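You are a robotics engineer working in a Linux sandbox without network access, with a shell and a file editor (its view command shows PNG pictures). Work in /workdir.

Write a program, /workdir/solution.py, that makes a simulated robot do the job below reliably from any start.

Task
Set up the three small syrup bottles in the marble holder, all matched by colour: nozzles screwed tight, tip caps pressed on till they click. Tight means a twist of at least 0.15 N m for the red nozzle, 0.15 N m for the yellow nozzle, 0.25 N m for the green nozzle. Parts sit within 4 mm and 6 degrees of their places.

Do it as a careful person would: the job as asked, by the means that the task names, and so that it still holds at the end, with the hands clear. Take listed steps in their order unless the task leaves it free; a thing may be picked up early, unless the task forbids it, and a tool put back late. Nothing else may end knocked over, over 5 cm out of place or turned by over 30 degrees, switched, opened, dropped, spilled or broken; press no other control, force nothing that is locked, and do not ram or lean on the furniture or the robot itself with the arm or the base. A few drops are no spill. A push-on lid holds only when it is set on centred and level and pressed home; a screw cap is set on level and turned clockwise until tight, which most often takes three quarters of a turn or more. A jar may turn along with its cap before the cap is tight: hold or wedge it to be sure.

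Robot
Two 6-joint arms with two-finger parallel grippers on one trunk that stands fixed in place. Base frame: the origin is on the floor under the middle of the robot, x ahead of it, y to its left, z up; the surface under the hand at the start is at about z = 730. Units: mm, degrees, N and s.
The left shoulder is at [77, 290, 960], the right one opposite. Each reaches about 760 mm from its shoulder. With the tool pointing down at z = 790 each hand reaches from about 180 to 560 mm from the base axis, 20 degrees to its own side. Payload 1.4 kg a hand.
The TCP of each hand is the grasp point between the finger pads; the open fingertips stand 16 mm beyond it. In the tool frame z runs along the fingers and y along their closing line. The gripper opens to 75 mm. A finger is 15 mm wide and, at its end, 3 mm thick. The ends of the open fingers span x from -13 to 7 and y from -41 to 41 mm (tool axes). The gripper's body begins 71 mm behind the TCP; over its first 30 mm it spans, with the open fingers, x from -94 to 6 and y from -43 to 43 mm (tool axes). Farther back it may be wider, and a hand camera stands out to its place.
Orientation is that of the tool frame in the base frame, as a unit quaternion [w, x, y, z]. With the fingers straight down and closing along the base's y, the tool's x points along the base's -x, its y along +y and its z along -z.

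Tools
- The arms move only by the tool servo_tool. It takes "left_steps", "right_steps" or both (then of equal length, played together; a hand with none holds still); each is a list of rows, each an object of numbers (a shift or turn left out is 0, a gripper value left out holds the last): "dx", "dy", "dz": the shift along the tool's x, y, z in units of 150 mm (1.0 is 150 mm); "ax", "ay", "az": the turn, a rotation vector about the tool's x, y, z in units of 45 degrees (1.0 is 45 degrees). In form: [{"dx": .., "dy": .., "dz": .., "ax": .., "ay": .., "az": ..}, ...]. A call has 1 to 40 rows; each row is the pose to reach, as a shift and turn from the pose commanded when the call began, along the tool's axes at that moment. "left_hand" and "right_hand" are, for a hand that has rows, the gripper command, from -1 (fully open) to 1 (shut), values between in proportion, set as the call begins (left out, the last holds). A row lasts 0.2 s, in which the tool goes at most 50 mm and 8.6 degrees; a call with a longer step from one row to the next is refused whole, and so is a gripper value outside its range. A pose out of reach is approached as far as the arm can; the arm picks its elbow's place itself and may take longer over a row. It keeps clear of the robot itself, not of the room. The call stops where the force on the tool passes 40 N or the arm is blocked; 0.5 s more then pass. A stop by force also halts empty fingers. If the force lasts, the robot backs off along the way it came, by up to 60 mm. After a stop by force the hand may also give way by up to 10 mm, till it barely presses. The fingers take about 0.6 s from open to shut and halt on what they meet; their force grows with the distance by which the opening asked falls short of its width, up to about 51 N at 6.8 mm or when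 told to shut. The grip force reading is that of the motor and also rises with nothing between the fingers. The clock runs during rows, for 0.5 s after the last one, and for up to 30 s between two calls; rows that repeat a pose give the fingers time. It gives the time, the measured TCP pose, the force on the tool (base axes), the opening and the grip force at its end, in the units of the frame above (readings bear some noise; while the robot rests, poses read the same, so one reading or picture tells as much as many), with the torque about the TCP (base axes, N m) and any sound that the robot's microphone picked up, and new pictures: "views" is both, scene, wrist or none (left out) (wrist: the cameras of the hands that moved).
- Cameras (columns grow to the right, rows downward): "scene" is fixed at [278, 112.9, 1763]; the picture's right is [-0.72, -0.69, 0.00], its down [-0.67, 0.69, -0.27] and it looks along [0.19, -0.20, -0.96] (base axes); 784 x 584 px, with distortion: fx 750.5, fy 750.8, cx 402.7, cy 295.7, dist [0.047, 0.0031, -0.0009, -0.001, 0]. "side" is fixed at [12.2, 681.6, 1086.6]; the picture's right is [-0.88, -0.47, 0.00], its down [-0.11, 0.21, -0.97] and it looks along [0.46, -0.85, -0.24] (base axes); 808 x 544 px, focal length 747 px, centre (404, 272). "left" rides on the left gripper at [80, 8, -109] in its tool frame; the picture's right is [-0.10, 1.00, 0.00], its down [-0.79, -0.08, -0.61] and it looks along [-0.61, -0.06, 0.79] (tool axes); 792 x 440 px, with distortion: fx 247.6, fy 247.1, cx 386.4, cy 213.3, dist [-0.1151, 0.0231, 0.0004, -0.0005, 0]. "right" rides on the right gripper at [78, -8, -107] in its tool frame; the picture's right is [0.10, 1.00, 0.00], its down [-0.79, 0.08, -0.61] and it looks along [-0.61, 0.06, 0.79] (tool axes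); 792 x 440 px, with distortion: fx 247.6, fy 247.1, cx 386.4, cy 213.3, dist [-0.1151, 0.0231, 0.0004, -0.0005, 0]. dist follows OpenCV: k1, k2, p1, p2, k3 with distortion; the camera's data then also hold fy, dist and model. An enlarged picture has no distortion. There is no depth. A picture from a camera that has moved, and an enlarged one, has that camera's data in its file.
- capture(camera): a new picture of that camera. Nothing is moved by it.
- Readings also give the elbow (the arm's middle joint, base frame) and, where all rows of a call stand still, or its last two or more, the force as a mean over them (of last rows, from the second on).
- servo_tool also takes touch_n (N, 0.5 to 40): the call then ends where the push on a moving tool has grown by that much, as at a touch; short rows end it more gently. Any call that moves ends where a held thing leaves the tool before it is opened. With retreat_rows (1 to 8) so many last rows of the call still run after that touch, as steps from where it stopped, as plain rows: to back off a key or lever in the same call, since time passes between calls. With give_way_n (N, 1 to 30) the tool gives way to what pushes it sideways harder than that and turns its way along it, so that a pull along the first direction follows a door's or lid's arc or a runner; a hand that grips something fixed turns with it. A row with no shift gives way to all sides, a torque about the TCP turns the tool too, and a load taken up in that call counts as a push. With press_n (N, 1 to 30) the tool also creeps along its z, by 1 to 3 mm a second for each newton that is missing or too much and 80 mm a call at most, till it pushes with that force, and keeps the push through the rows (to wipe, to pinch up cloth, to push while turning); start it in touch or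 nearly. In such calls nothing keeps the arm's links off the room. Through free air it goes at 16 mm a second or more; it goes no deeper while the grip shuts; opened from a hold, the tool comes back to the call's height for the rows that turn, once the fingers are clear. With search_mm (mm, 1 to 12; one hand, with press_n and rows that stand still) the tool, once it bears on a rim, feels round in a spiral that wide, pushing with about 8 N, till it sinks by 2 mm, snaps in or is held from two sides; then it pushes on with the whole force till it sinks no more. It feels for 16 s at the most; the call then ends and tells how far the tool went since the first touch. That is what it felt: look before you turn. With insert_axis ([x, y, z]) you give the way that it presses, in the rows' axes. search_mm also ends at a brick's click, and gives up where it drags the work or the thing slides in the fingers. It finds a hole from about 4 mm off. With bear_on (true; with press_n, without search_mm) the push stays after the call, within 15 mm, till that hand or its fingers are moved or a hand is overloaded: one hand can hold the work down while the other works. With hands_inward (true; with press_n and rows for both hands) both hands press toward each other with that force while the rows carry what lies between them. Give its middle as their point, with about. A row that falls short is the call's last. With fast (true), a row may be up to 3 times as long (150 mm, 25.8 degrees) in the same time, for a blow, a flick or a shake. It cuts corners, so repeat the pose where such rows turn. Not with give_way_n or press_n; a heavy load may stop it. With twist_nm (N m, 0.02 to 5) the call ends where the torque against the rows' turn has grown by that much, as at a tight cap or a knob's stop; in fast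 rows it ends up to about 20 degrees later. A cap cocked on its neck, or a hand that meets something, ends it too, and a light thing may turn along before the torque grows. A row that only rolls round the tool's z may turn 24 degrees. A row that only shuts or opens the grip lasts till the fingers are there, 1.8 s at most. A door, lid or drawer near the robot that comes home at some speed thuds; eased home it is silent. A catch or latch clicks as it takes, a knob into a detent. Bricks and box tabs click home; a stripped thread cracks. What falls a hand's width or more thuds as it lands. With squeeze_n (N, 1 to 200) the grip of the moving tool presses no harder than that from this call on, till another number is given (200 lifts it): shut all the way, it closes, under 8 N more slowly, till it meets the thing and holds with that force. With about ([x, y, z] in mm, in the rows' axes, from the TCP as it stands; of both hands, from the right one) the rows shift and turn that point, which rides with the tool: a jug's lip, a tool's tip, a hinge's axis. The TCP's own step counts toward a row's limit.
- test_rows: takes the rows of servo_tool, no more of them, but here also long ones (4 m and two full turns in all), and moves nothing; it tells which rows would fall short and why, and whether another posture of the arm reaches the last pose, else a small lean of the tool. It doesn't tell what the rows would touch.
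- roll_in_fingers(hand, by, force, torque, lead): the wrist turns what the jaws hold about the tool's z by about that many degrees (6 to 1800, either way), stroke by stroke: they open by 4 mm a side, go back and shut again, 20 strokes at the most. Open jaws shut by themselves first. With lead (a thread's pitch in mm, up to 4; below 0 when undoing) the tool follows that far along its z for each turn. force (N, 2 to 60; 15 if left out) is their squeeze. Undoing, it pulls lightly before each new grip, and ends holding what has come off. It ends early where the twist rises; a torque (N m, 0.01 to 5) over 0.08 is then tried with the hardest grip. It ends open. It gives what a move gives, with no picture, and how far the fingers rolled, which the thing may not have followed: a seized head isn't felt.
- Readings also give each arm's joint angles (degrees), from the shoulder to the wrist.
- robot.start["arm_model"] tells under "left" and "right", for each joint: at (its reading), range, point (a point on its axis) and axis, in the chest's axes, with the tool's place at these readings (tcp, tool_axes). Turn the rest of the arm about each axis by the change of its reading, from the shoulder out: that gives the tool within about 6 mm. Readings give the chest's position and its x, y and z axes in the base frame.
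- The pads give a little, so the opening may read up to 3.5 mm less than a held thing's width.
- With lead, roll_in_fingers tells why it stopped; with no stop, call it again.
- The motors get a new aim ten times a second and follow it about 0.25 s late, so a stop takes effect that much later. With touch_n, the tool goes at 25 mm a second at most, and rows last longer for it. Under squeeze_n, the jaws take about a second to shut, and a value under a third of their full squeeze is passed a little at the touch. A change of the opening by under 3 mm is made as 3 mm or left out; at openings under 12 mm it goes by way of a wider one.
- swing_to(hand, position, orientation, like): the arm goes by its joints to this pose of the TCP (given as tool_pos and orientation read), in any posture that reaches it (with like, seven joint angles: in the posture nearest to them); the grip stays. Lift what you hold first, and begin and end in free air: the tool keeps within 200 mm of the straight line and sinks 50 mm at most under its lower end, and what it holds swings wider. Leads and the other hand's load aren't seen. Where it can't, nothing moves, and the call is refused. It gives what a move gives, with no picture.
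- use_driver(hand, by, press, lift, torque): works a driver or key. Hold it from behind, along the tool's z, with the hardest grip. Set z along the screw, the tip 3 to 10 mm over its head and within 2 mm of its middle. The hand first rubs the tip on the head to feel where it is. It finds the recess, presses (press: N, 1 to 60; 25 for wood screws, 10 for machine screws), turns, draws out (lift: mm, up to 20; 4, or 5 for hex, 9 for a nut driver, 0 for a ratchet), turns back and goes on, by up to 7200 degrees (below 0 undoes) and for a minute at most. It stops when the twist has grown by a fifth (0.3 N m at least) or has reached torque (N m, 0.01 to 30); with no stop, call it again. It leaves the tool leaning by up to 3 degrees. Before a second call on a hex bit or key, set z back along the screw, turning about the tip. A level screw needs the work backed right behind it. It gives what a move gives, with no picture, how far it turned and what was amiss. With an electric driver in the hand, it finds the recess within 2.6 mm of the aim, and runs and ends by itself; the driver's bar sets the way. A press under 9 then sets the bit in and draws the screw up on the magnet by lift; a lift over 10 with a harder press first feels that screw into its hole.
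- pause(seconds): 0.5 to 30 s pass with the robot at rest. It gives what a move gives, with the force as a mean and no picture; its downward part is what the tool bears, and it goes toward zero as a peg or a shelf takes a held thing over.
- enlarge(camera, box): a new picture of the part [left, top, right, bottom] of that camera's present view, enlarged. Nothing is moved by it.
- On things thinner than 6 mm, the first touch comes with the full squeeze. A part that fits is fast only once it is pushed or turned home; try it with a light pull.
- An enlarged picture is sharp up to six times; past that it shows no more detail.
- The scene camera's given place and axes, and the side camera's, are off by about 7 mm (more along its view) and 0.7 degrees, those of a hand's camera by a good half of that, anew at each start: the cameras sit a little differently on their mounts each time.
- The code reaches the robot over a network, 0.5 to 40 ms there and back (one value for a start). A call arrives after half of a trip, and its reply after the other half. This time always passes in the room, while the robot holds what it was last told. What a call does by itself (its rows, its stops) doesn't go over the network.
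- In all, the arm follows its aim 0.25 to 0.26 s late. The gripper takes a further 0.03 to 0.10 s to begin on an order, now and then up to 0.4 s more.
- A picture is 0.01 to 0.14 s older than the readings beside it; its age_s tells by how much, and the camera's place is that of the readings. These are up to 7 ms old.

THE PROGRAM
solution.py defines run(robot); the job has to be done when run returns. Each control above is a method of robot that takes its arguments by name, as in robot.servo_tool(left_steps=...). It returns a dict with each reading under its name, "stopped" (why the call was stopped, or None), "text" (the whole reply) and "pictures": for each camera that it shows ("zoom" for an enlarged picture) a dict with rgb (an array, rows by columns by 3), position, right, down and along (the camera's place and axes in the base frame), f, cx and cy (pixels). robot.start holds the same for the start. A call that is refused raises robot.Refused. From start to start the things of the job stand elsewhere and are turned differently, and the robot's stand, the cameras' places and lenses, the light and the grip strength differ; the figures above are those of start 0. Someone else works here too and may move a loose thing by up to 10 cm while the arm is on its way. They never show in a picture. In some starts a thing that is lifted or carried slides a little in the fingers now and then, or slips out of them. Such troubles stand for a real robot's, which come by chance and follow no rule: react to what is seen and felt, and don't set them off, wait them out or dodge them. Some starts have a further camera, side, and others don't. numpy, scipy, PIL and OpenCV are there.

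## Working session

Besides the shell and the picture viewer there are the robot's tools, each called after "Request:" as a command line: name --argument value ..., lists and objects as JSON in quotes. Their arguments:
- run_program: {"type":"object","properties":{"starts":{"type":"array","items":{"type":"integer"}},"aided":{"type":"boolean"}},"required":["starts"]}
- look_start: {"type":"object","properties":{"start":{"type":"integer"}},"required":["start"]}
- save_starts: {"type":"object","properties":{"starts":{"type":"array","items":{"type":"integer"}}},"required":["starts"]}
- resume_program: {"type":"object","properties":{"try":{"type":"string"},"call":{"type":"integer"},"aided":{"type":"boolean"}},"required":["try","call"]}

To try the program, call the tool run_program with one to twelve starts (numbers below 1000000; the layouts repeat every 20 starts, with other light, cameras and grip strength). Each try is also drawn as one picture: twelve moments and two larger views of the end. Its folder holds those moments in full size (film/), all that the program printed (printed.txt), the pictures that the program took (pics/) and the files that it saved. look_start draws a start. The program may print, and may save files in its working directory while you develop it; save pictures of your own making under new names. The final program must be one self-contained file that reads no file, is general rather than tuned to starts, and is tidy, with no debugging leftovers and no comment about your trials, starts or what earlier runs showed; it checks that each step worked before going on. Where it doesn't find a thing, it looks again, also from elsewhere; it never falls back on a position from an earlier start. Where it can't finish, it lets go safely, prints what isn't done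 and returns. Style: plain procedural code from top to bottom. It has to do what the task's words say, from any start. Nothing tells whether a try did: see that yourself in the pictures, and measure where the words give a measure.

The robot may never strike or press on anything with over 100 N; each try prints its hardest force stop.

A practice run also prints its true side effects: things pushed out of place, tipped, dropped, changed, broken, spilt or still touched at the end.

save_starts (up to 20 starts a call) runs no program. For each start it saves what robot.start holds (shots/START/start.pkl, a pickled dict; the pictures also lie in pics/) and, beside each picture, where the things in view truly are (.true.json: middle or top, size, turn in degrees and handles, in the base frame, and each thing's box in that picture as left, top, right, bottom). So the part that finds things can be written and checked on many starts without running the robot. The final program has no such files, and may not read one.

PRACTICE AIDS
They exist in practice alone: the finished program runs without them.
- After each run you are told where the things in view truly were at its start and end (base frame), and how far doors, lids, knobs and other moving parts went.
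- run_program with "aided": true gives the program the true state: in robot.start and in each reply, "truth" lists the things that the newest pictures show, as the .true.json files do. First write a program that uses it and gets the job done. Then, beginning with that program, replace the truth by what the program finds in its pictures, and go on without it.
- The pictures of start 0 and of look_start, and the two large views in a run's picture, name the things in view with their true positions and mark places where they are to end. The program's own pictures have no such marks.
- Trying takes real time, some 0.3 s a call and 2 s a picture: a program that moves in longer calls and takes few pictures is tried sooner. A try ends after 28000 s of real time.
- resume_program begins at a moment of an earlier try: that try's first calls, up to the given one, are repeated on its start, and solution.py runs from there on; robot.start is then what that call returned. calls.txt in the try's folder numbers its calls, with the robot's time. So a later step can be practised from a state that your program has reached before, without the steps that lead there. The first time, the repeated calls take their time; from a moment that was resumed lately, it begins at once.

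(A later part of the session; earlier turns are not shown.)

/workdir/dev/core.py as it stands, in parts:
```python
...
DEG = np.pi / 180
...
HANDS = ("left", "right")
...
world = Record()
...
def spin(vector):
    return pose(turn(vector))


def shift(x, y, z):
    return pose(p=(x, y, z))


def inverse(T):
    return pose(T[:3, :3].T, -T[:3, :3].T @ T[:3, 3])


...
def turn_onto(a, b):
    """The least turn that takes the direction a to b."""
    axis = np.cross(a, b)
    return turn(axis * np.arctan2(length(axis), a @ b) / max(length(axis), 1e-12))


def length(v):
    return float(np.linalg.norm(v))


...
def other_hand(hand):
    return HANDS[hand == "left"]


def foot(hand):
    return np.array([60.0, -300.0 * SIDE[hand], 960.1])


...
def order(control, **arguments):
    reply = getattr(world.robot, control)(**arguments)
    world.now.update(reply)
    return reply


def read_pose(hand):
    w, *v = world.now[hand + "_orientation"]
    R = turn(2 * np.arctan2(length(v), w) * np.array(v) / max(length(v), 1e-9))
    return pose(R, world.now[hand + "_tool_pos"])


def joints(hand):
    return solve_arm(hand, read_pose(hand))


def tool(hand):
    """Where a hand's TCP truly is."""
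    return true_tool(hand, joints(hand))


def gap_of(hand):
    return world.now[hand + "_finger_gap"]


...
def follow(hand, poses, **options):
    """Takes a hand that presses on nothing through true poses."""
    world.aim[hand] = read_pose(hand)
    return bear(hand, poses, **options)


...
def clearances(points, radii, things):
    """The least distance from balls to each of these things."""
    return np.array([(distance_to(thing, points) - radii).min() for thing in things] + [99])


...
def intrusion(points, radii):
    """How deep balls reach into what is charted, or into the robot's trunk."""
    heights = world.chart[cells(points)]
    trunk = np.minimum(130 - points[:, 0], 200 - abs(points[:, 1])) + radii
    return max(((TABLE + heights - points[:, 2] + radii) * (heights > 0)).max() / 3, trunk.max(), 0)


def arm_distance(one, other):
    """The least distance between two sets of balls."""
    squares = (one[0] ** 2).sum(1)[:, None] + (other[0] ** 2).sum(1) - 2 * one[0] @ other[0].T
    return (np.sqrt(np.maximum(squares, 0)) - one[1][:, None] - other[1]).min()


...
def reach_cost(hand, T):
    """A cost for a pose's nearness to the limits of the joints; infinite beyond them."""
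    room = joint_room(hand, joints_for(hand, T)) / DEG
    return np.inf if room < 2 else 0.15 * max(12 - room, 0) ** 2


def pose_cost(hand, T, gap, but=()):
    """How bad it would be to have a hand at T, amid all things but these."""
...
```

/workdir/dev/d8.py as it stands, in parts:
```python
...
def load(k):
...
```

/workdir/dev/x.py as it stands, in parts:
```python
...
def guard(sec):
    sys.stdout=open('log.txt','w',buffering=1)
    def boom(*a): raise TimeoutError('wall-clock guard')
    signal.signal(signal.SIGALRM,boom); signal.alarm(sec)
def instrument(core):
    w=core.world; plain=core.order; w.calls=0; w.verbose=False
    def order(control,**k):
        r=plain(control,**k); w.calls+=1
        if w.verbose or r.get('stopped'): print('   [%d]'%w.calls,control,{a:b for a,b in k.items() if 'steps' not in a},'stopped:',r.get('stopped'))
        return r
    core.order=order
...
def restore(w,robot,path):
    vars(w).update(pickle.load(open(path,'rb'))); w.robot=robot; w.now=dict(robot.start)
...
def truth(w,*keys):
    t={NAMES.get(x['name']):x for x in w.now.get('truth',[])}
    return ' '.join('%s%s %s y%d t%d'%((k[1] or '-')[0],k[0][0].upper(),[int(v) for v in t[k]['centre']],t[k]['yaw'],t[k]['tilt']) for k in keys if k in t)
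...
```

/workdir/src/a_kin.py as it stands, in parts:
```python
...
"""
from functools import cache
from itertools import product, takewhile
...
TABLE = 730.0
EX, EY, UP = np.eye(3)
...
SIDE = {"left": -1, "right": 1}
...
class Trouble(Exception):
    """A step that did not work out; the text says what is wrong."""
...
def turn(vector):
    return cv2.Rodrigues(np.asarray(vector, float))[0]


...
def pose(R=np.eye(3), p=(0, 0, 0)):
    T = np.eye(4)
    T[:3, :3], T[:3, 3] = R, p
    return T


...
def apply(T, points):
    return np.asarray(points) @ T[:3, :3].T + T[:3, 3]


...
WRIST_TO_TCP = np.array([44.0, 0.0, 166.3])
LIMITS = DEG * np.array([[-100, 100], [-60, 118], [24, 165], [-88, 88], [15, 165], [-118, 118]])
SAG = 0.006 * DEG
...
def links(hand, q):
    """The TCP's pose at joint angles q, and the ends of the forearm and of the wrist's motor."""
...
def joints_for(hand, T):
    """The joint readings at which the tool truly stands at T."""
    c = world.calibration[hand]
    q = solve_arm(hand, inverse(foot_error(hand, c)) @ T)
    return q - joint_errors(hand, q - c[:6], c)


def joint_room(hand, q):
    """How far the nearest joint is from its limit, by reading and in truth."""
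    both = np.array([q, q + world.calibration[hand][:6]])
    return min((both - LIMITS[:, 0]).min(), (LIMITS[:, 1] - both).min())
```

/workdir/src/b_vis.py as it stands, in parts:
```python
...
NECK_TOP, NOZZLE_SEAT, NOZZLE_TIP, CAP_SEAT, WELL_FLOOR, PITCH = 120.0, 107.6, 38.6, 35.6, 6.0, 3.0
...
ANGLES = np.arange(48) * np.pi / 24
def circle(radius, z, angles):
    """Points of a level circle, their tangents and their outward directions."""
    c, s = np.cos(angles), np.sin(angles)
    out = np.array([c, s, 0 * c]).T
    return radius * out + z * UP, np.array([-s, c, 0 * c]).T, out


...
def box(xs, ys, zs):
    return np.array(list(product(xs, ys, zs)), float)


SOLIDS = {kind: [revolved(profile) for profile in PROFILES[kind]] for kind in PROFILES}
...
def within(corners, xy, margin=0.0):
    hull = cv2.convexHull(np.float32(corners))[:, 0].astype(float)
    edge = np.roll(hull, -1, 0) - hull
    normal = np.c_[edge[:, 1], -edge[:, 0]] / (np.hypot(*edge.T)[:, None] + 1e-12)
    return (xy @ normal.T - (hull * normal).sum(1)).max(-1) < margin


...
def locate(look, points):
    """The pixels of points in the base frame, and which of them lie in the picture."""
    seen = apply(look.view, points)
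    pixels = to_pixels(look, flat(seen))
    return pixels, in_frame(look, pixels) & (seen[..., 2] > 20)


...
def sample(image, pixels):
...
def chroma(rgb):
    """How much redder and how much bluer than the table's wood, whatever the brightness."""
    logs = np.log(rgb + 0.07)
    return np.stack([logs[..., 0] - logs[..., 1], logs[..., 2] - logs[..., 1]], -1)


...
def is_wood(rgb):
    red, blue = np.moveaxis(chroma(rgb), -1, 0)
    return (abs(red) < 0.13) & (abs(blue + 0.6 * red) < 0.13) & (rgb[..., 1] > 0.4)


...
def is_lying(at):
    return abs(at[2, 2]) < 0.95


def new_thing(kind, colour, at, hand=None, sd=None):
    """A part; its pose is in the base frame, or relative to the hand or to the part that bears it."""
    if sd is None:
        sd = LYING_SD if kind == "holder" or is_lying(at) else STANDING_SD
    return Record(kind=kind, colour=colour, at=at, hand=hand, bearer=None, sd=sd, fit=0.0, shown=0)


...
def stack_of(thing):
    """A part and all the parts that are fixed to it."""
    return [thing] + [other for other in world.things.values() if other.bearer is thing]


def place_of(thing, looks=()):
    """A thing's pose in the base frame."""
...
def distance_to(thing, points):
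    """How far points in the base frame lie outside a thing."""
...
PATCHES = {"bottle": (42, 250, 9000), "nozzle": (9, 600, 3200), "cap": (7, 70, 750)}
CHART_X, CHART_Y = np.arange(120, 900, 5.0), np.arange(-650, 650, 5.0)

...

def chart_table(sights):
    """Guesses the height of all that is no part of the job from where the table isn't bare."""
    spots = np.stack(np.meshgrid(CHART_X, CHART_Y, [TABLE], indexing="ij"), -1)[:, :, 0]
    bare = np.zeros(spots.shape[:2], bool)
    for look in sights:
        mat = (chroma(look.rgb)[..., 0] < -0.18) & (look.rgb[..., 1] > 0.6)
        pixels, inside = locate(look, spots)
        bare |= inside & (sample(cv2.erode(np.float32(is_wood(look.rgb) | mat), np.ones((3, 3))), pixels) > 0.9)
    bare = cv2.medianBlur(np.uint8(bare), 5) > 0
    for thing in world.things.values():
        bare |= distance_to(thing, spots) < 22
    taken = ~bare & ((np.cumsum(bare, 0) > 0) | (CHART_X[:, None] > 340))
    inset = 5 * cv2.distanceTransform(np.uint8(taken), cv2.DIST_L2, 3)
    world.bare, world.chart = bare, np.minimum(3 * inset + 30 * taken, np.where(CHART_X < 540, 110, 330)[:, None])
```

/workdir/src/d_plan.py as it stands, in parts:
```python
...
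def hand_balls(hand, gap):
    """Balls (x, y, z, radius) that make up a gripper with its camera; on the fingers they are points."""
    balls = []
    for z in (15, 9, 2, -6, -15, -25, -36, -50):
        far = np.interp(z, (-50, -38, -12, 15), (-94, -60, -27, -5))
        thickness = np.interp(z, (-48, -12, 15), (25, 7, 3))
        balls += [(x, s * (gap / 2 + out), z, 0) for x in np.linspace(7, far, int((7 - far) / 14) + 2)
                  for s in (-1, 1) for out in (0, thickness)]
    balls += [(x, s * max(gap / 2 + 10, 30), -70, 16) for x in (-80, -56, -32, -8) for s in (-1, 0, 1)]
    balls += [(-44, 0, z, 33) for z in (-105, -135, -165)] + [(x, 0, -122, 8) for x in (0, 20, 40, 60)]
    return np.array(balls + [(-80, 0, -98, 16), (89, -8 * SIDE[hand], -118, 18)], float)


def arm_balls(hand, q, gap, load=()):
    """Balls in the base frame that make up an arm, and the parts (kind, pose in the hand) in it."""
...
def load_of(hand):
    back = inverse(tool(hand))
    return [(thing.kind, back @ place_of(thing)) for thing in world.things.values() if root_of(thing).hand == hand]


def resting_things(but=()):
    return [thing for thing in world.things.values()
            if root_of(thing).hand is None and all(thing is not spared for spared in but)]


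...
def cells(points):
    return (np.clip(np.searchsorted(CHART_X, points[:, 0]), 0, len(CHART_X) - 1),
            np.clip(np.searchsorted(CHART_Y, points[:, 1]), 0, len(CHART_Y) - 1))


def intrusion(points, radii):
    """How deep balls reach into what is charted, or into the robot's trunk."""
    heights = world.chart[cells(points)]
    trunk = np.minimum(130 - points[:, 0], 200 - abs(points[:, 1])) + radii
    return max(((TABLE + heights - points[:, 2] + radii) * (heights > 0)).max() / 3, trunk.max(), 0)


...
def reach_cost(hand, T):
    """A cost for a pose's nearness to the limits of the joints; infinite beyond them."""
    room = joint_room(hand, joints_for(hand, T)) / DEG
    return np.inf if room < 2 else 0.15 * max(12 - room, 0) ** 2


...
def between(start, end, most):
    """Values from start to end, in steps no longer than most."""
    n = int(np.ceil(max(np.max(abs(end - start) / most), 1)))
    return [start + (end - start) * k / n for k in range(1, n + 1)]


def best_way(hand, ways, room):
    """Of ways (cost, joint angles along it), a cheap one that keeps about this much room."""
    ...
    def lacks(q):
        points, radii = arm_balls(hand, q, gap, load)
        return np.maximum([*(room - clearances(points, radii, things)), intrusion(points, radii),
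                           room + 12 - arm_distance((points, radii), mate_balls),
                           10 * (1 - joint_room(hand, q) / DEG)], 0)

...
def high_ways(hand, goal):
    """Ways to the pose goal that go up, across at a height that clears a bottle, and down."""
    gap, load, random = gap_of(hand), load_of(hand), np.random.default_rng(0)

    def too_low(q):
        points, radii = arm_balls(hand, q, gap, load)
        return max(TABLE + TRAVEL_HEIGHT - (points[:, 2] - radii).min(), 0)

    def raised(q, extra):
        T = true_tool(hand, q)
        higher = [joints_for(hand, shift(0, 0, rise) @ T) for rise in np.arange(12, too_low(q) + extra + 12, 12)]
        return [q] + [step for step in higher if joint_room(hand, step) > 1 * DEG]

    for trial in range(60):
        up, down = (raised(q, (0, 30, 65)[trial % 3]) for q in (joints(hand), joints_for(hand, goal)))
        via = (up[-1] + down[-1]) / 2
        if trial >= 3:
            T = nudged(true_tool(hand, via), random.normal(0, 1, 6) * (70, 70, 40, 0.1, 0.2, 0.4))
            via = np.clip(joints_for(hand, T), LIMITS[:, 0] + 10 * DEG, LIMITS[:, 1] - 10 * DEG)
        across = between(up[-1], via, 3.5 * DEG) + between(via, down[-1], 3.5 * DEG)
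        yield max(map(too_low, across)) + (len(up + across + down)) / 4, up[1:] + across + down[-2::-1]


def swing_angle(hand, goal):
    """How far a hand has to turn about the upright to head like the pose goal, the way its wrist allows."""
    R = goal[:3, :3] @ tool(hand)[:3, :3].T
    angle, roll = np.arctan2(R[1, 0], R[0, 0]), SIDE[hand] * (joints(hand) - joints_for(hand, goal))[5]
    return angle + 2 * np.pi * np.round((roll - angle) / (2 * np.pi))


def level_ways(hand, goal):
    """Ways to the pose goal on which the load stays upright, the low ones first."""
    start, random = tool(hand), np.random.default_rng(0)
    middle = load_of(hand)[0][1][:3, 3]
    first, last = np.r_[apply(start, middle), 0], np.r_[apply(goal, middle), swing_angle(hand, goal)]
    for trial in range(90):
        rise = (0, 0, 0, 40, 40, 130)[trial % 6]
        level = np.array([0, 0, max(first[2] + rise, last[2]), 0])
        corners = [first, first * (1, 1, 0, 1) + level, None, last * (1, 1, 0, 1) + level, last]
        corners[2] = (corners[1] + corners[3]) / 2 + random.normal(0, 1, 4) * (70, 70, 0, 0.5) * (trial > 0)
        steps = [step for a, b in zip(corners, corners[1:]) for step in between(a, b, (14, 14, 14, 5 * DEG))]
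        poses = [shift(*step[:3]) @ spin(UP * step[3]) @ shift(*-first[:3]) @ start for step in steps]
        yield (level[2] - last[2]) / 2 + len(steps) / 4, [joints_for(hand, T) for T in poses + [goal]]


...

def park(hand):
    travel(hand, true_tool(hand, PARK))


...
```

Request:
resume_program --try "014_start2" --call 166

```text
start 2: the program ran to its end; ended at 305 s after 73 calls; force stops 0; side effects: none; picture: runs/016_start2/film.png
truly, at the start (base frame, mm): syrup holder middle [565.0, 0.0, 748.0], turned 95.0 degrees; small hibiscus syrup bottle middle [426.0, 118.0, 790.0], turned 60.0 degrees; small tea syrup bottle middle [526.0, 290.0, 790.0], turned -151.0 degrees; small mint syrup bottle middle [592.0, 169.0, 790.0], turned 98.0 degrees; red nozzle middle [423.0, -166.0, 749.0], turned 61.0 degrees; red tip cap middle [312.0, -287.0, 737.0], turned 177.0 degrees; yellow nozzle middle [378.0, -274.0, 749.0], turned -163.0 degrees; yellow tip cap middle [636.0, -243.0, 737.0], turned -83.0 degrees; green nozzle middle [458.0, -235.0, 749.0], turned -47.0 degrees; green tip cap middle [587.0, -197.0, 737.0], turned -28.0 degrees; timer pillar middle [384.0, 405.0, 787.0], turned -90.0 degrees; timer pillar middle [384.0, 335.0, 787.0], turned -90.0 degrees; thumb nut middle [312.0, 420.0, 738.0], turned -90.0 degrees; thumb nut middle [312.0, 345.0, 738.0], turned -90.0 degrees; peg board middle [384.0, 370.0, 747.0], turned -90.0 degrees; little cup middle [377.0, -455.0, 755.0], turned -90.0 degrees
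truly, at the end (base frame, mm): syrup holder middle [565.0, 0.0, 748.0], turned 95.0 degrees; small hibiscus syrup bottle middle [393.0, 23.0, 790.0], turned -26.0 degrees; small tea syrup bottle middle [526.0, 290.0, 790.0], turned -151.0 degrees; small mint syrup bottle middle [592.0, 169.0, 790.0], turned 98.0 degrees; red nozzle middle [393.0, 23.0, 857.0], turned -62.0 degrees; red tip cap middle [312.0, -287.0, 737.0], turned 177.0 degrees; yellow nozzle middle [378.0, -274.0, 749.0], turned -163.0 degrees; yellow tip cap middle [636.0, -243.0, 737.0], turned -83.0 degrees; green nozzle middle [458.0, -235.0, 749.0], turned -47.0 degrees; green tip cap middle [587.0, -197.0, 737.0], turned -28.0 degrees; little cup middle [377.0, -455.0, 755.0], turned -90.0 degrees; timer pillar middle [384.0, 405.0, 787.0], turned -90.0 degrees; thumb nut middle [312.0, 420.0, 738.0], turned -90.0 degrees; timer pillar middle [384.0, 335.0, 787.0], turned -90.0 degrees; thumb nut middle [312.0, 345.0, 738.0], turned -90.0 degrees; peg board middle [384.0, 370.0, 747.0], turned -90.0 degrees
```

```bash
cd /workdir; cat runs/016*/log.txt | cut -c1-500
```

```text
tilt 0 z 760 y-420:BODY cam[79, -408, 878] el152 | y-360:BODY cam[107, -357, 878] el154 | y-300:BODY cam[114, -308, 878] el155 | y-240:BODY cam[109, -258, 878] el154 | y-180:BODY cam[97, -208, 878] el150 | y-120:BODY cam[93, -156, 878] el140 | y-60:BODY cam[103, -102, 878] el126 | y0:BODY cam[106, -48, 878] el111
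tilt 0 z 800 y-420:BODY cam[72, -408, 918] el150 | y-360:BODY cam[86, -357, 918] el155 | y-300:BODY cam[121, -308, 918] el150 | y-240:BODY cam[109, -258, 918] el151 | y-180:BODY cam[90, -208, 918] el148 | y-120:BODY cam[93, -156, 918] el138 | y-60:BODY cam[103, -102, 918] el124 | y0:BODY cam[106, -48, 918] el109
tilt 0 z 860 y-420:BODY cam[72, -408, 978] el143 | y-360:BODY cam[107, -357, 978] el143 | y-300:BODY cam[128, -308, 978] el141 | y-240:BODY cam[116, -258, 978] el142 | y-180:BODY cam[83, -208, 978] el142 | y-120:BODY cam[86, -156, 978] el132 | y-60:BODY cam[96, -102, 978] el119 | y0:BODY cam[99, -48, 978] el104
tilt 25 z 760 y-420:BODY cam[172, -398, 829] el150 | y-360:BODY cam[170, -353, 829] el155 | y-300:BODY cam[170, -308, 829] el157 | y-240:BODY cam[172, -263, 829] el155 | y-180:BODY cam[176, -217, 829] el150 | y-120:BODY cam[173, -169, 829] el143 | y-60:BODY cam[177, -119, 829] el133 | y0:BODY cam[174, -66, 829] el122
tilt 25 z 800 y-420:BODY cam[151, -398, 869] el151 | y-360:BODY cam[156, -353, 869] el155 | y-300:BODY cam[156, -308, 869] el157 | y-240:BODY cam[158, -263, 869] el155 | y-180:BODY cam[155, -217, 869] el151 | y-120:BODY cam[159, -169, 869] el143 | y-60:BODY cam[156, -119, 869] el134 | y0:BODY cam[160, -66, 869] el122
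tilt 25 z 860 y-420:BODY cam[32, -398, 929] el156 | y-360:BODY cam[107, -353, 929] el154 | y-300:BODY cam[128, -308, 929] el153 | y-240:BODY cam[123, -263, 929] el152 | y-180:BODY cam[43, -217, 929] el156 | y-120:BODY cam[47, -169, 929] el148 | y-60:BODY cam[58, -119, 929] el137 | y0:BODY cam[62, -66, 929] el125
tilt 45 z 760 y-420:BODY cam[171, -395, 781] el165 | y-360:BODY cam[169, -351, 781] el171 | y-300:BODY cam[169, -308, 781] el172 | y-240:BODY cam[171, -265, 781] el171 | y-180:BODY cam[167, -221, 781] el167 | y-120:BODY cam[172, -174, 781] el159 | y-60:BODY cam[170, -125, 781] el150 | y0:BODY cam[174, -74, 781] el138
tilt 45 z 800 y-420:BODY cam[171, -395, 821] el164 | y-360:BODY cam[169, -351, 821] el169 | y-300:BODY cam[169, -308, 821] el171 | y-240:BODY cam[171, -265, 821] el169 | y-180:BODY cam[174, -221, 821] el164 | y-120:BODY cam[172, -174, 821] el157 | y-60:BODY cam[170, -125, 821] el149 | y0:BODY cam[174, -74, 821] el137
tilt 45 z 860 y-420:BODY cam[101, -395, 881] el165 | y-360:BODY cam[106, -351, 881] el169 | y-300:BODY cam[113, -308, 881] el170 | y-240:BODY cam[108, -265, 881] el169 | y-180:BODY cam[104, -221, 881] el165 | y-120:BODY cam[39, -174, 881] el159 | y-60:BODY cam[44, -125, 881] el150 | y0:BODY cam[48, -74, 881] el140
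```

```bash
cd /workdir; cat > solution.py <<'E'
import sys; sys.path.insert(0,'/workdir/dev')
from x import *
import core; instrument(core)
from core import *
def run(robot):
    guard(300); restore(world,robot,'/workdir/runs/014_start0/c0.pkl'); world.calls=41
    world.aim={h:read_pose(h) for h in HANDS}
    print(robot.start['text']); print(tool('left')[:3,3])
    order('capture',camera='left'); print(truth(world,('bottle','green')))
    print(order('pause',seconds=1.0)['text'])
    order('capture',camera='left'); print(truth(world,('bottle','green')))
E
```

```text
(no output)
```

Request:
resume_program --try "014_start0" --call 41 --aided true

```text
start 0: the program ran to its end; ended at 112 s after 3 calls; force stops 0; side effects: syrup green is still touched; picture: runs/017_start0/film.png
truly, at the start (base frame, mm): syrup holder middle [516.0, 60.0, 748.0], turned 32.0 degrees; small hibiscus syrup bottle middle [348.0, 172.0, 790.0], turned -35.0 degrees; small tea syrup bottle middle [416.0, 265.0, 790.0], turned -103.0 degrees; small mint syrup bottle middle [537.0, 222.0, 790.0], turned -72.0 degrees; red nozzle middle [576.0, -260.0, 749.0], turned -46.0 degrees; red tip cap middle [484.0, -183.0, 737.0], turned -21.0 degrees; yellow nozzle middle [331.0, -96.0, 749.0], turned -42.0 degrees; yellow tip cap middle [565.0, -159.0, 737.0], turned -176.0 degrees; green nozzle middle [398.0, -132.0, 749.0], turned 95.0 degrees; green tip cap middle [457.0, -78.0, 737.0], turned 5.0 degrees; infuser basket middle [324.0, -485.0, 757.0], turned -90.0 degrees; little teapot middle [367.0, -580.0, 771.0], turned 0.0 degrees; little cup middle [377.0, -405.0, 755.0], turned -90.0 degrees; little teapot lid middle [427.0, -485.0, 746.0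], turned -90.0 degrees; timer pillar middle [384.0, 385.0, 787.0], turned -90.0 degrees; thumb nut middle [312.0, 395.0, 738.0], turned -90.0 degrees
truly, at the end (base frame, mm): syrup holder middle [516.0, 60.0, 748.0], turned 32.0 degrees; small hibiscus syrup bottle middle [348.0, 172.0, 790.0], turned -35.0 degrees; small tea syrup bottle middle [416.0, 265.0, 790.0], turned -103.0 degrees; small mint syrup bottle middle [533.0, 222.0, 791.0], turned -66.0 degrees; red nozzle middle [576.0, -260.0, 749.0], turned -46.0 degrees; red tip cap middle [484.0, -183.0, 737.0], turned -21.0 degrees; yellow nozzle middle [331.0, -96.0, 749.0], turned -42.0 degrees; yellow tip cap middle [565.0, -159.0, 737.0], turned -176.0 degrees; green nozzle middle [398.0, -132.0, 749.0], turned 95.0 degrees; green tip cap middle [457.0, -78.0, 737.0], turned 5.0 degrees; infuser basket middle [324.0, -485.0, 757.0], turned -90.0 degrees; timer pillar middle [384.0, 385.0, 787.0], turned -90.0 degrees; little cup middle [377.0, -405.0, 755.0], turned -90.0 degrees; little teapot middle [367.0, -580.0, 771.0], turned 0.0 degrees; little teapot lid middle [427.0, -485.0, 746.0], turned -90.0 degrees; peg board middle [384.0, 420.0, 747.0], turned -90.0 degrees
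```

```bash
cd /workdir; grep -v '^right\|^chest' runs/017*/log.txt | cut -c1-300; ls runs/017*/pics; cp runs/017*/pics/$(ls runs/017*/pics | grep left.png | tail -1) dev/v.png
```

```text
t: 109.9
left_tool_pos: [529.1, 214.9, 862.9]
left_orientation: [0.014, -0.569, 0.822, 0.02]
left_wrist_force: [-0.2, -0.1, 0.8]
left_ft_torque: [0.0, 0.01, 0.04]
left_finger_gap: 31.6
left_gripper_force: 21.7
left_joint angles: [6.1, 54.8, 0.0, 50.6, 74.9, 92.8, 75.4]
left_elbow: [294.1, 274.9, 1111.9]
left joints allow a turn about the tool's z of: [40.0, -40.0]
stopped in row 5 (left hand): the held thing left the tool; the commanded pose is now the measured one
[531.68 214.48 863.7 ]
gB [533, 222, 790] y-66 t1
t: 111.5
left_tool_pos: [529.0, 214.9, 863.1]
left_orientation: [0.014, -0.569, 0.822, 0.02]
left_wrist_force: [0.0, -0.1, -0.3]
left_mean force: [0.05, 0.2, 0.16]
left_ft_torque: [0.0, 0.0, -0.03]
left_finger_gap: 31.6
left_gripper_force: 21.9
left_joint angles: [6.1, 54.7, 0.0, 50.6, 74.9, 92.8, 75.4]
left_elbow: [294.1, 274.9, 1111.9]
gB [533, 222, 791] y-66 t1
055_left.json
055_left.png
057_left.json
057_left.png
```

View /workdir/dev/v.png

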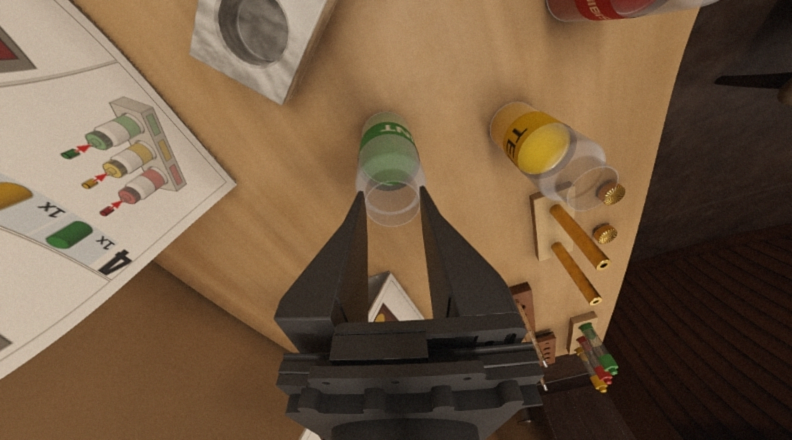

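```bash
cd /workdir
cat > solution.py <<'E'
import sys; sys.path.insert(0,'/workdir/dev')
from x import *
import core; instrument(core)
from core import *
def run(robot):
    guard(600); restore(world,robot,'/workdir/runs/014_start2/c1.pkl'); world.calls=104
    world.aim={h:read_pose(h) for h in HANDS}
    K=[('bottle','red'),('nozzle','red')]
    print(world.now['t'],joints('right')/DEG,gap_of('right'),gap_of('left'))
    for by in (60,400):
        r=order('roll_in_fingers',hand='right',by=by,force=30,torque=0.45,lead=3)
        print(r['text']); order('capture',camera='right'); print(truth(world,*K))
E
sed -n 100,108p runs/014_start2/calls.txt
```

```text
100 209.0 s servo_tool
101 209.0 s enlarge
102 209.8 s servo_tool
103 209.8 s enlarge
104 210.7 s servo_tool
105 211.4 s servo_tool
106 212.1 s servo_tool
107 213.5 s servo_tool
108 216.8 s servo_tool
```

Request:
resume_program --try "014_start2" --call 104 --aided true

```text
start 2: the program ran to its end; ended at 287 s after 4 calls; force stops 0; side effects: syrup red is still touched; picture: runs/018_start2/film.png
truly, at the start (base frame, mm): syrup holder middle [565.0, 0.0, 748.0], turned 95.0 degrees; small hibiscus syrup bottle middle [426.0, 118.0, 790.0], turned 60.0 degrees; small tea syrup bottle middle [526.0, 290.0, 790.0], turned -151.0 degrees; small mint syrup bottle middle [592.0, 169.0, 790.0], turned 98.0 degrees; red nozzle middle [423.0, -166.0, 749.0], turned 61.0 degrees; red tip cap middle [312.0, -287.0, 737.0], turned 177.0 degrees; yellow nozzle middle [378.0, -274.0, 749.0], turned -163.0 degrees; yellow tip cap middle [636.0, -243.0, 737.0], turned -83.0 degrees; green nozzle middle [458.0, -235.0, 749.0], turned -47.0 degrees; green tip cap middle [587.0, -197.0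, 737.0], turned -28.0 degrees; timer pillar middle [384.0, 405.0, 787.0], turned -90.0 degrees; timer pillar middle [384.0, 335.0, 787.0], turned -90.0 degrees; thumb nut middle [312.0, 420.0, 738.0], turned -90.0 degrees; thumb nut middle [312.0, 345.0, 738.0], turned -90.0 degrees; peg board middle [384.0, 370.0, 747.0], turned -90.0 degrees; little cup middle [377.0, -455.0, 755.0], turned -90.0 degrees
truly, at the end (base frame, mm): syrup holder middle [565.0, 0.0, 748.0], turned 95.0 degrees; small hibiscus syrup bottle middle [392.0, 22.0, 791.0], turned -26.0 degrees; small tea syrup bottle middle [526.0, 290.0, 790.0], turned -151.0 degrees; small mint syrup bottle middle [592.0, 169.0, 790.0], turned 98.0 degrees; red nozzle middle [392.0, 23.0, 858.0], turned -62.0 degrees; red tip cap middle [312.0, -287.0, 737.0], turned 177.0 degrees; yellow nozzle middle [378.0, -274.0, 749.0], turned -163.0 degrees; yellow tip cap middle [636.0, -243.0, 737.0], turned -83.0 degrees; green nozzle middle [458.0, -235.0, 749.0], turned -47.0 degrees; green tip cap middle [587.0, -197.0, 737.0], turned -28.0 degrees; timer pillar middle [384.0, 335.0, 787.0], turned -90.0 degrees; thumb nut middle [312.0, 345.0, 738.0], turned -90.0 degrees; peg board middle [384.0, 370.0, 747.0], turned -90.0 degrees; timer pillar middle [384.0, 405.0, 787.0], turned -90.0 degrees; leaflet middle [800.0, -81.0, 863.0], turned -93.0 degrees; thumb nut middle [312.0, 420.0, 738.0], turned -90.0 degrees
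```

```bash
cd /workdir; grep -v 'elbow\|^chest\|orient' runs/018*/log.txt | cut -c1-400
```

```text
210.7 [ 50.44  50.16  60.31  67.15  89.63 -62.71] 56.5 46.4
t: 217.8
left_tool_pos: [390.6, 19.2, 813.1]
left_wrist_force: [-1.1, 1.5, 0.1]
left_mean force: [-0.28, 0.96, 0.0]
left_ft_torque: [0.01, -0.05, 0.01]
left_finger_gap: 46.4
left_gripper_force: 51.8
left_joint angles: [63.1, 67.2, 0.0, 75.4, 60.7, 155.3, -64.5]
right_tool_pos: [387.6, 34.7, 862.6]
right_wrist_force: [-2.4, -2.2, 0.5]
right_mean force: [-2.64, -2.94, -0.96]
right_ft_torque: [-0.04, -0.04, 0.03]
right_finger_gap: 57.5
right_gripper_force: 0.1
right_joint angles: [46.4, 58.9, 0.0, 42.9, 74.9, 90.0, -7.8]
the right forearm leant on something, up to 5 N
fingers rolled: 60.0
strokes: 1
rB [392, 22, 791] y-25 t0 rN [392, 23, 859] y80 t0
t: 287.4
left_tool_pos: [390.9, 18.9, 813.0]
left_wrist_force: [0.9, -0.8, -1.3]
left_mean force: [0.13, -0.47, -1.25]
left_ft_torque: [0.01, -0.01, -0.01]
left_finger_gap: 46.4
left_gripper_force: 52.0
left_joint angles: [63.1, 67.1, 0.0, 75.7, 60.1, 155.5, -64.8]
right_tool_pos: [394.3, 33.4, 866.5]
right_wrist_force: [-0.6, -0.1, -0.3]
right_mean force: [0.75, 0.6, 0.16]
right_ft_torque: [-0.02, -0.04, 0.0]
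right_finger_gap: 75.0
right_gripper_force: 0.1
right_joint angles: [39.9, 40.4, 0.0, 76.2, 60.3, 89.2, 117.7]
fingers rolled: 114.0
strokes: 4
rB [392, 22, 791] y-26 t1 rN [392, 23, 858] y-62 t1
```

```bash
cd /workdir; cp -r src src_old1; python - <<'E'
import re
def sub(path, old, new, count=1):
    s=open(path).read(); assert old in s, (path, old[:60]); open(path,'w').write(s.replace(old,new) if count==0 else s.replace(old,new,count))
def between_(path, a, b, new):
    s=open(path).read(); i=s.index(a); j=s.index(b,i) if b else len(s); open(path,'w').write(s[:i]+new+s[j:])
between_('src/a_kin.py','def joint_room',None,'''def leeway(hand, q):
    """How far an arm is from its joints' limits, in degrees; 2 mm from camera to trunk count as one."""
    both = np.array([q, q + world.calibration[hand][:6]])
    x, _, z = apply(links(hand, q)[0], CAMERA_BALL)
    return min((both - LIMITS[:, 0]).min() / DEG, (LIMITS[:, 1] - both).min() / DEG,
               max(x - 178, z - 876) / 2, (x - 132) / 2)


''')
sub('src/a_kin.py','LIMITS = ','CAMERA_BALL = np.array([89.0, 0.0, -118.0])\nLIMITS = ')
sub('src/a_kin.py','from functools import cache','from contextlib import contextmanager\nfrom functools import cache')
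P='src/d_plan.py'
sub(P,'(89, -8 * SIDE[hand], -118, 18)]','(*CAMERA_BALL - 8 * SIDE[hand] * EY, 18)]')
sub(P,'''    trunk = np.minimum(130 - points[:, 0], 200 - abs(points[:, 1])) + radii
''','''    x, _, z = points.T
    trunk = np.maximum(np.minimum(160 - x, 855 - z), np.minimum(115 - x, 1040 - z)) + radii
''')
sub(P,'joint_room(hand, joints_for(hand, T)) / DEG','leeway(hand, joints_for(hand, T))')
sub(P,'10 * (1 - joint_room(hand, q) / DEG)','10 * (1 - leeway(hand, q))')
sub(P,'joint_room(hand, step) > 1 * DEG','leeway(hand, step) > 1')
sub(P,'''    return (np.clip(np.searchsorted(CHART_X, points[:, 0]), 0, len(CHART_X) - 1),
            np.clip(np.searchsorted(CHART_Y, points[:, 1]), 0, len(CHART_Y) - 1))''','''    return tuple(np.clip(np.rint((points[..., k] - axis[0]) / CELL).astype(int), 0, len(axis) - 1)
                 for k, axis in enumerate((CHART_X, CHART_Y)))''')
between_(P,'def level_ways','def park','''def relief(room):
    """For each cell of the chart, the height that keeps this much room above all that rests there."""
    heights = world.chart.astype(float)
    for thing in resting_things():
        for solid in SOLIDS[thing.kind]:
            corners = apply(place_of(thing), solid)
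            near = within(corners[:, :2], CHART_SPOTS[..., :2], room)
            heights = np.maximum(heights, near * (corners[:, 2].max() + room - TABLE))
    return TABLE + heights


def level_ways(hand, goal):
    """Ways to the pose goal on which the load stays level and as low as it can, the low ones first."""
    start, ground, random = tool(hand), relief(11), np.random.default_rng(world.setbacks)
    points, radii = arm_balls(hand, joints(hand), gap_of(hand), load_of(hand))
    points = (points - start[:3, 3] - radii[:, None] * UP)[radii < 40]
    first, last = np.r_[start[:3, 3], 0], np.r_[goal[:3, 3], swing_angle(hand, goal)]
    tracks = []
    for spread in np.linspace(0, 1, 150):
        corners = np.linspace(first, last, 4)
        corners[1:3] += random.normal(0, spread, (2, 4)) * (80, 80, 0, 0.7)
        track = np.array([step for a, b in zip(corners, corners[1:]) for step in between(a, b, (14, 14, 999, 5 * DEG))])
        swept = np.array([points @ turn(UP * step[3]).T + step[:3] * (1, 1, 0) for step in track])
        needed = np.pad((ground[cells(swept)] - swept[..., 2]).max(1), 1, "edge")
        track[:, 2] = np.max([needed[:-2], needed[1:-1], needed[2:]], 0, initial=min(first[2], last[2]))
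        tracks.append((track[:, 2].max() / 3 + track[:, 2].mean() / 2 + len(track) / 4, track))
    tracks.sort(key=lambda option: option[0])
    for cost, track in tracks:
        corners = [first, np.r_[first[:2], track[0, 2], 0], *track, last]
        steps = [step for a, b in zip(corners, corners[1:]) for step in between(a, b, (15, 15, 15, 6 * DEG))]
        poses = [pose(turn(UP * step[3]) @ start[:3, :3], step[:3]) for step in steps]
        yield cost - tracks[0][0], [joints_for(hand, T) for T in poses + [goal]]


def travel(hand, goal):
    """Takes a hand to a pose, clear of all that is known; a load that stays level is carried low."""
    if load_of(hand) and tool(hand)[2, :3] @ goal[2, :3] > np.cos(15 * DEG):
        way = best_way(hand, level_ways(hand, goal), 14)
    else:
        way = best_way(hand, high_ways(hand, goal), 20)
    if follow(hand, way):
        raise Trouble(f"the {hand} hand was stopped on its way: {world.now['stopped']}")


''')
sub(P,'load_of(hand), np.random.default_rng(0)','load_of(hand), np.random.default_rng(world.setbacks)')
V='src/b_vis.py'
sub(V,'CHART_X, CHART_Y = np.arange(120, 900, 5.0), np.arange(-650, 650, 5.0)','''CELL = 5.0
CHART_X, CHART_Y = np.arange(120, 900, CELL), np.arange(-650, 650, CELL)
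CHART_SPOTS = box(CHART_X, CHART_Y, [TABLE]).reshape(len(CHART_X), -1, 3)''')
between_(V,'def chart_table',None,'''def chart_table(sights):
    """Guesses the height of all that is no part of the job from where the table isn't bare."""
    bare = np.zeros(CHART_SPOTS.shape[:2], bool)
    for look in sights:
        mat = (chroma(look.rgb)[..., 0] < -0.18) & (look.rgb[..., 1] > 0.6)
        pixels, inside = locate(look, CHART_SPOTS)
        bare |= inside & (sample(cv2.erode(np.float32(is_wood(look.rgb) | mat), np.ones((3, 3))), pixels) > 0.9)
    bare = cv2.medianBlur(np.uint8(bare), 5) > 0
    for thing in world.things.values():
        bare |= distance_to(thing, CHART_SPOTS) < 22
    taken = ~bare & ((np.cumsum(bare, 0) > 0) | (CHART_X[:, None] > 340))
    inset = CELL * cv2.distanceTransform(np.uint8(taken), cv2.DIST_L2, 3)
    world.bare, world.chart = bare, np.minimum(3 * inset + 30 * taken, np.where(CHART_X < 540, 110, 330)[:, None])


''')
E
cat dev/t21.py; cat dev/t14.py; ls dev/*.pkl; cat dev/build.sh
```

```text
from d8 import *
import json,glob
def setup(k):
    st,L=pickle.load(open(f'../runs/008_start{k}/log.pkl','rb'))
    world.now=dict(st); world.calibration,world.things,world.chart,world.bare=pickle.load(open(f'w{k}.pkl','rb'))
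if __name__=='__main__':
  for k in map(int,sys.argv[1:]):
    setup(k); t0=time.time(); B=world.things['bottle','red']
    spots=free_spots([B]); res={}
    for c,s in spots:
        h=best_hold(s,[B]); res[s[0],s[1]]=(c,h,len(screwing_arc('right',s,[B])))
    print(k,len(spots),'%.1fs'%(time.time()-t0))
    for x in range(485,259,-25):
        if any(q[0]==x for q in res): print(x,' '.join('%9s'%('-' if (x,y) not in res else 'inf' if res[x,y][1] is None else '%.0f%s%d/%d'%(res[x,y][0]+res[x,y][1].cost,res[x,y][1].hand[0],len(res[x,y][1].arc),res[x,y][2])) for y in range(200,-201,-25)))
from d8 import *
import cProfile,pstats
def report(k,S,tr):
    keys=[q for q in world.things if q[0]!='cap']
    A=np.array([world.things[q].at[:2,3] for q in keys]); B=np.array([tr[q[0],q[1] or 'white'][1][:2] for q in keys])
    ok=np.linalg.norm(A-B,axis=1)<40; A,B=A[ok],B[ok]
    a,b=A-A.mean(0),B-B.mean(0); th=np.arctan2((a[:,0]*b[:,1]-a[:,1]*b[:,0]).sum(),(a*b).sum()); G=turn(UP*th)[:2,:2]
    out=[]
    for q,(R,p) in tr.items():
        t=world.things.get((q[0],None if q[1]=='white' else q[1]))
        if t is None: out.append('%s%s MISSING'%(q[1][0],q[0][0])); continue
        e=G@(t.at[:2,3]-A.mean(0))+B.mean(0)-p[:2]; ax=0 if q[0]=='holder' else 2
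        ang=np.degrees(np.arccos(np.clip(t.at[:3,ax]@R[:,ax],-1,1)))
        out.append('%s%s %.1f/%.2f'%(q[1][0],q[0][0],length(e),t.fit)+('/%.0f°'%ang if q[0] in('cap','holder') else ''))
    print(k,' '.join(out),flush=True)
if __name__=='__main__':
  for k in map(int,sys.argv[1:]):
    st,sc,S,Z,tr,L=load(k); t0=time.time()
    pr=cProfile.Profile(); pr.enable() if k==100 else 0
    make_sense_of(S,[z for z in Z if z.gap>70]); chart_table(S); pr.disable()
    print('%.0fs'%(time.time()-t0),'lab %.1f'%(label_evidence(S,world.things['holder',None]) if ('holder',None) in world.things else 0),end=' '); report(k,S,tr)
    pickle.dump((world.calibration,world.things,world.chart,world.bare),open(f'w{k}.pkl','wb'))
    if k==100: pstats.Stats(pr).sort_stats('cumtime').print_stats(22)
dev/cal0.pkl
dev/cal1.pkl
dev/cal12.pkl
dev/cal13.pkl
dev/cal17.pkl
dev/cal18.pkl
dev/cal2.pkl
dev/cal3.pkl
dev/cal4.pkl
dev/cal5.pkl
dev/cal6.pkl
dev/cal7.pkl
dev/cams.pkl
dev/cams2.pkl
dev/w0.pkl
dev/w1.pkl
dev/w12.pkl
dev/w13.pkl
dev/w17.pkl
dev/w18.pkl
dev/w2.pkl
dev/w3.pkl
dev/w4.pkl
dev/w5.pkl
dev/w6.pkl
dev/w7.pkl
#!/bin/sh
cat /workdir/src/[a-z]_*.py > /workdir/dev/core.py
```

```bash
cd /workdir; python - <<'E'
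import json,glob
for k in (1,12):
    for f in glob.glob(f'shots/{k}/**/*scene*.true.json',recursive=True):
        d=json.load(open(f)); d=d if isinstance(d,list) else d.get('things',d)
        print(k,[{a:t[a] for a in t if a in('name','centre','tilt','yaw')} for t in d if 'tip cap' in t['name']])
E
cat > src/e_grip.py <<'E'
# ---------------------------------------------------------------- choosing grips and places

PINCH = np.array([1.0, 0.0, 8.5])
FINGER_CORNERS = np.array([(7.5, 0, 13.85), (-5, 0, 13.85), (-16, 0, 1)])
HEADINGS = np.arange(0, 360, 7.5) * DEG
TILTS = np.arange(-30, 55, 5) * DEG
GRIP_HEIGHT = {"bottle": 80.0, "nozzle": 8.0, "cap": 0.0}
WIDTH = {"bottle": 47.0, "nozzle": 39.4, "cap": 14.0}
OPENING = {"bottle": 75, "nozzle": 62, "cap": 38}
STAND_OFF = 50.0
BETWEEN_ARMS = np.array([375.0, 0.0, TABLE])


def pointing(heading, tilt):
    """The tool leaning from straight down, its fingers toward the heading and closing level."""
    return spin(UP * heading) @ spin(EY * (np.pi - tilt))


def heading_of(T):
    return np.arctan2(-T[0, 1], T[1, 1])


def swung(T, point, angle):
    """T turned about the upright through a point."""
    return shift(*point) @ spin(UP * angle) @ shift(*-np.asarray(point)) @ T


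def backed_off(T):
    return T @ shift(0, 0, -STAND_OFF)


@contextmanager
def supposing(thing, at):
    """Lets a plan be weighed as if a part were somewhere else."""
    really, thing.at = thing.at, at
    try:
        yield
    finally:
        thing.at = really


def pinch(kind, at, heading, tilt):
    """The tool pose that pinches a part, with the fingertips just above the part's lowest point."""
    T = shift(*apply(at, UP * GRIP_HEIGHT[kind])) @ pointing(heading, tilt) @ shift(*-PINCH)
    lowest = apply(at, SOLIDS[kind][0])[:, 2].min()
    return shift(0, 0, max(lowest + 1.8 - apply(T, FINGER_CORNERS)[:, 2].min(), 0)) @ T


def placing(T, at, point, up=UP):
    """The pose nearest to T that has a part, held at this place, at a point with its own direction up on top."""
    R = turn_onto((T @ at)[:3, :3] @ up, UP) @ T[:3, :3]
    return pose(R, point - R @ at[:3, 3])


def best_place(hand, T, point, thing):
    """The cost and the best of the poses T swung about a point, for a hand that holds a thing there."""
    options = [swung(T, point, angle) for angle in HEADINGS]
    costs = [reach_cost(hand, shift(0, 0, 42) @ option) / 2 + reach_cost(hand, option @ shift(0, 0, -25)) / 2
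             for option in options]
    costs = [cost if cost == np.inf else cost + pose_cost(hand, option, WIDTH[thing.kind] + 8, stack_of(thing))
             for cost, option in zip(costs, options)]
    return min(costs), options[np.argmin(costs)]


def best_grip(thing, point, upright=True, hands=HANDS, tilts=TILTS):
    """The best grip for bringing a part to a point, upright or as it lies; None if there is none."""
    best, heading_sets = Record(cost=np.inf), [HEADINGS]
    if is_lying(thing.at):
        heading_sets = [[np.arctan2(thing.at[1, 2], thing.at[0, 2]) + quarter * np.pi / 2]
                        for quarter in ((0, 2) if upright else (0, 2, 1, 3))]

    def cost_of(hand, T):
        failures = sum(length(T[:3, :3] - tried[:3, :3]) < 0.4 for tried in thing.tried)
        cost = 15 * failures + reach_cost(hand, backed_off(T)) / 2
        return cost if cost == np.inf else cost + pose_cost(hand, T, OPENING[thing.kind], stack_of(thing))

    for tilt, hand, headings in product(sorted(tilts, key=abs), hands, heading_sets):
        cost = abs(tilt) / (6 * DEG) + length(thing.at[:2, 3] - foot(hand)[:2]) / 60
        if cost < best.cost:
            options = [pinch(thing.kind, thing.at, heading, tilt) for heading in headings]
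            costs = [cost_of(hand, T) for T in options]
            cost, T = cost + min(costs), options[np.argmin(costs)]
        if cost < best.cost:
            held = inverse(T) @ thing.at
            more, end = best_place(hand, placing(T, held, point, UP if upright else thing.at[2, :3]), point, thing)
            if cost + more < best.cost:
                best = Record(cost=cost + more, hand=hand, pose=T, tilt=tilt, result=end @ held)
    return best if best.cost < np.inf else None


def free_spots(but):
    """Spots in front of the robot where a part could stand, each with a cost for what is near it."""
    spots = box(np.arange(260, 500, 20), np.arange(-240, 241, 20), [TABLE])
    rooms = np.min([distance_to(thing, spots + 5 * UP) for thing in resting_things(but)], 0)
    bare = world.bare[cells(spots[:, None] + np.vstack([circle(r, 0, ANGLES[::4])[0] for r in (15, 35)]))].all(1)
    return [(max(105 - room, 0) / 4, spot) for room, spot in zip(rooms[bare], spots[bare]) if room > 42]


def screwing_arc(hand, spot, but, mate_balls=None):
    """The longest run of headings, clockwise, over which a hand can turn the nozzle of a bottle here."""
    seat, runs = shift(*spot + UP * NOZZLE_SEAT), [[]]
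    for heading in np.arctan2(*(spot - foot(hand))[1::-1]) + np.arange(130, -131, -10) * DEG:
        T = pinch("nozzle", seat, heading, 0)
        free = reach_cost(hand, T) < 6 and reach_cost(hand, shift(0, 0, 25) @ T) < np.inf
        if free:
            points, radii = arm_balls(hand, joints_for(hand, T), 54)
            free = intrusion(points, radii) < 5 and clearances(points, radii, resting_things(but)).min() > 8
        if free and mate_balls:
            free = arm_distance((points[radii > 0], radii[radii > 0]), mate_balls) > 14
        runs = runs[:-1] + [runs[-1] + [heading]] if free else runs + [[]]
    return max(runs, key=len)


def steadying_pose(spot, heading, tilt):
    """The tool pose that holds a bottle from the side, low enough to leave its neck free."""
    T = shift(*spot) @ pointing(heading, tilt)
    return shift(0, 0, TABLE + 9 - apply(T, (-96, 0, -54))[2]) @ T


def best_hold(spot, but):
    """The best way for one hand to hold a bottle at a spot while the other turns its nozzle, or None."""
    holds = []
    for hand, heading, tilt in product(HANDS, HEADINGS, DEG * np.array([-68, -71, -74, -77, -80])):
        T = steadying_pose(spot, heading, tilt)
        cost = pose_cost(hand, T, 75, but)
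        if cost < np.inf:
            cost += pose_cost(hand, T @ shift(0, 0, -40), 75, but) / 2
            holds.append(Record(cost=cost, hand=hand, pose=T))
    best = Record(cost=np.inf)
    for hold in sorted(holds, key=lambda hold: hold.cost)[:6]:
        if hold.cost < best.cost:
            balls = arm_balls(hold.hand, joints_for(hold.hand, hold.pose), WIDTH["bottle"])
            hold.arc = screwing_arc(other_hand(hold.hand), spot, but, balls)
            hold.cost += np.inf if len(hold.arc) < 5 else 3 * max(10 - len(hold.arc), 0)
            best = min(best, hold, key=lambda option: option.cost)
    return best if best.cost < np.inf else None


def best_work_spot(thing, loose_parts):
    """Where a bottle, or a nozzle with it, should stand for both hands to work on it; None if there's no room."""
    but, here, options = stack_of(thing), np.r_[thing.at[:2, 3], TABLE], []
    for cost, spot in [(-6, here)] + free_spots(but):
        cost += sum(max(125 - length((part.at[:3, 3] - spot)[:2]), 0) for part in loose_parts) / 2
        options.append((cost + length(spot - BETWEEN_ARMS) / 10, spot))
    best_cost, best, tried = np.inf, None, []
    for cost, spot in sorted(options, key=lambda option: option[0]):
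        if cost + 16 < best_cost and len(tried) < 30 and all(length(spot - other) > 25 for other in tried):
            tried.append(spot)
            hold = best_hold(spot, but)
            point = np.r_[spot[:2], thing.at[2, 3]]
            if hold and cost + hold.cost < best_cost and (spot is here or best_grip(thing, point)):
                best_cost, best = cost + hold.cost, spot
    return best


E
python - <<'E'
def sub(path, old, new, count=1):
    s=open(path).read(); assert old in s, (path, old[:60]); open(path,'w').write(s.replace(old,new,count))
sub('/workdir/src/b_vis.py','sd=sd, fit=0.0, shown=0)','sd=sd, fit=0.0, shown=0, tried=[])')
E
```

```text
1 [{'name': 'red tip cap', 'centre': [441.0, -317.0, 737.0], 'yaw': -92.0, 'tilt': 90}, {'name': 'yellow tip cap', 'centre': [400.0, -235.0, 737.0], 'yaw': 127.0, 'tilt': 90}, {'name': 'green tip cap', 'centre': [462.0, -190.0, 740.0], 'yaw': -97.0, 'tilt': 0}]
12 [{'name': 'red tip cap', 'centre': [391.0, -36.0, 737.0], 'yaw': -36.0, 'tilt': 90}, {'name': 'yellow tip cap', 'centre': [625.0, -74.0, 737.0], 'yaw': -167.0, 'tilt': 90}, {'name': 'green tip cap', 'centre': [548.0, -87.0, 740.0], 'yaw': -80.0, 'tilt': 0}]
```

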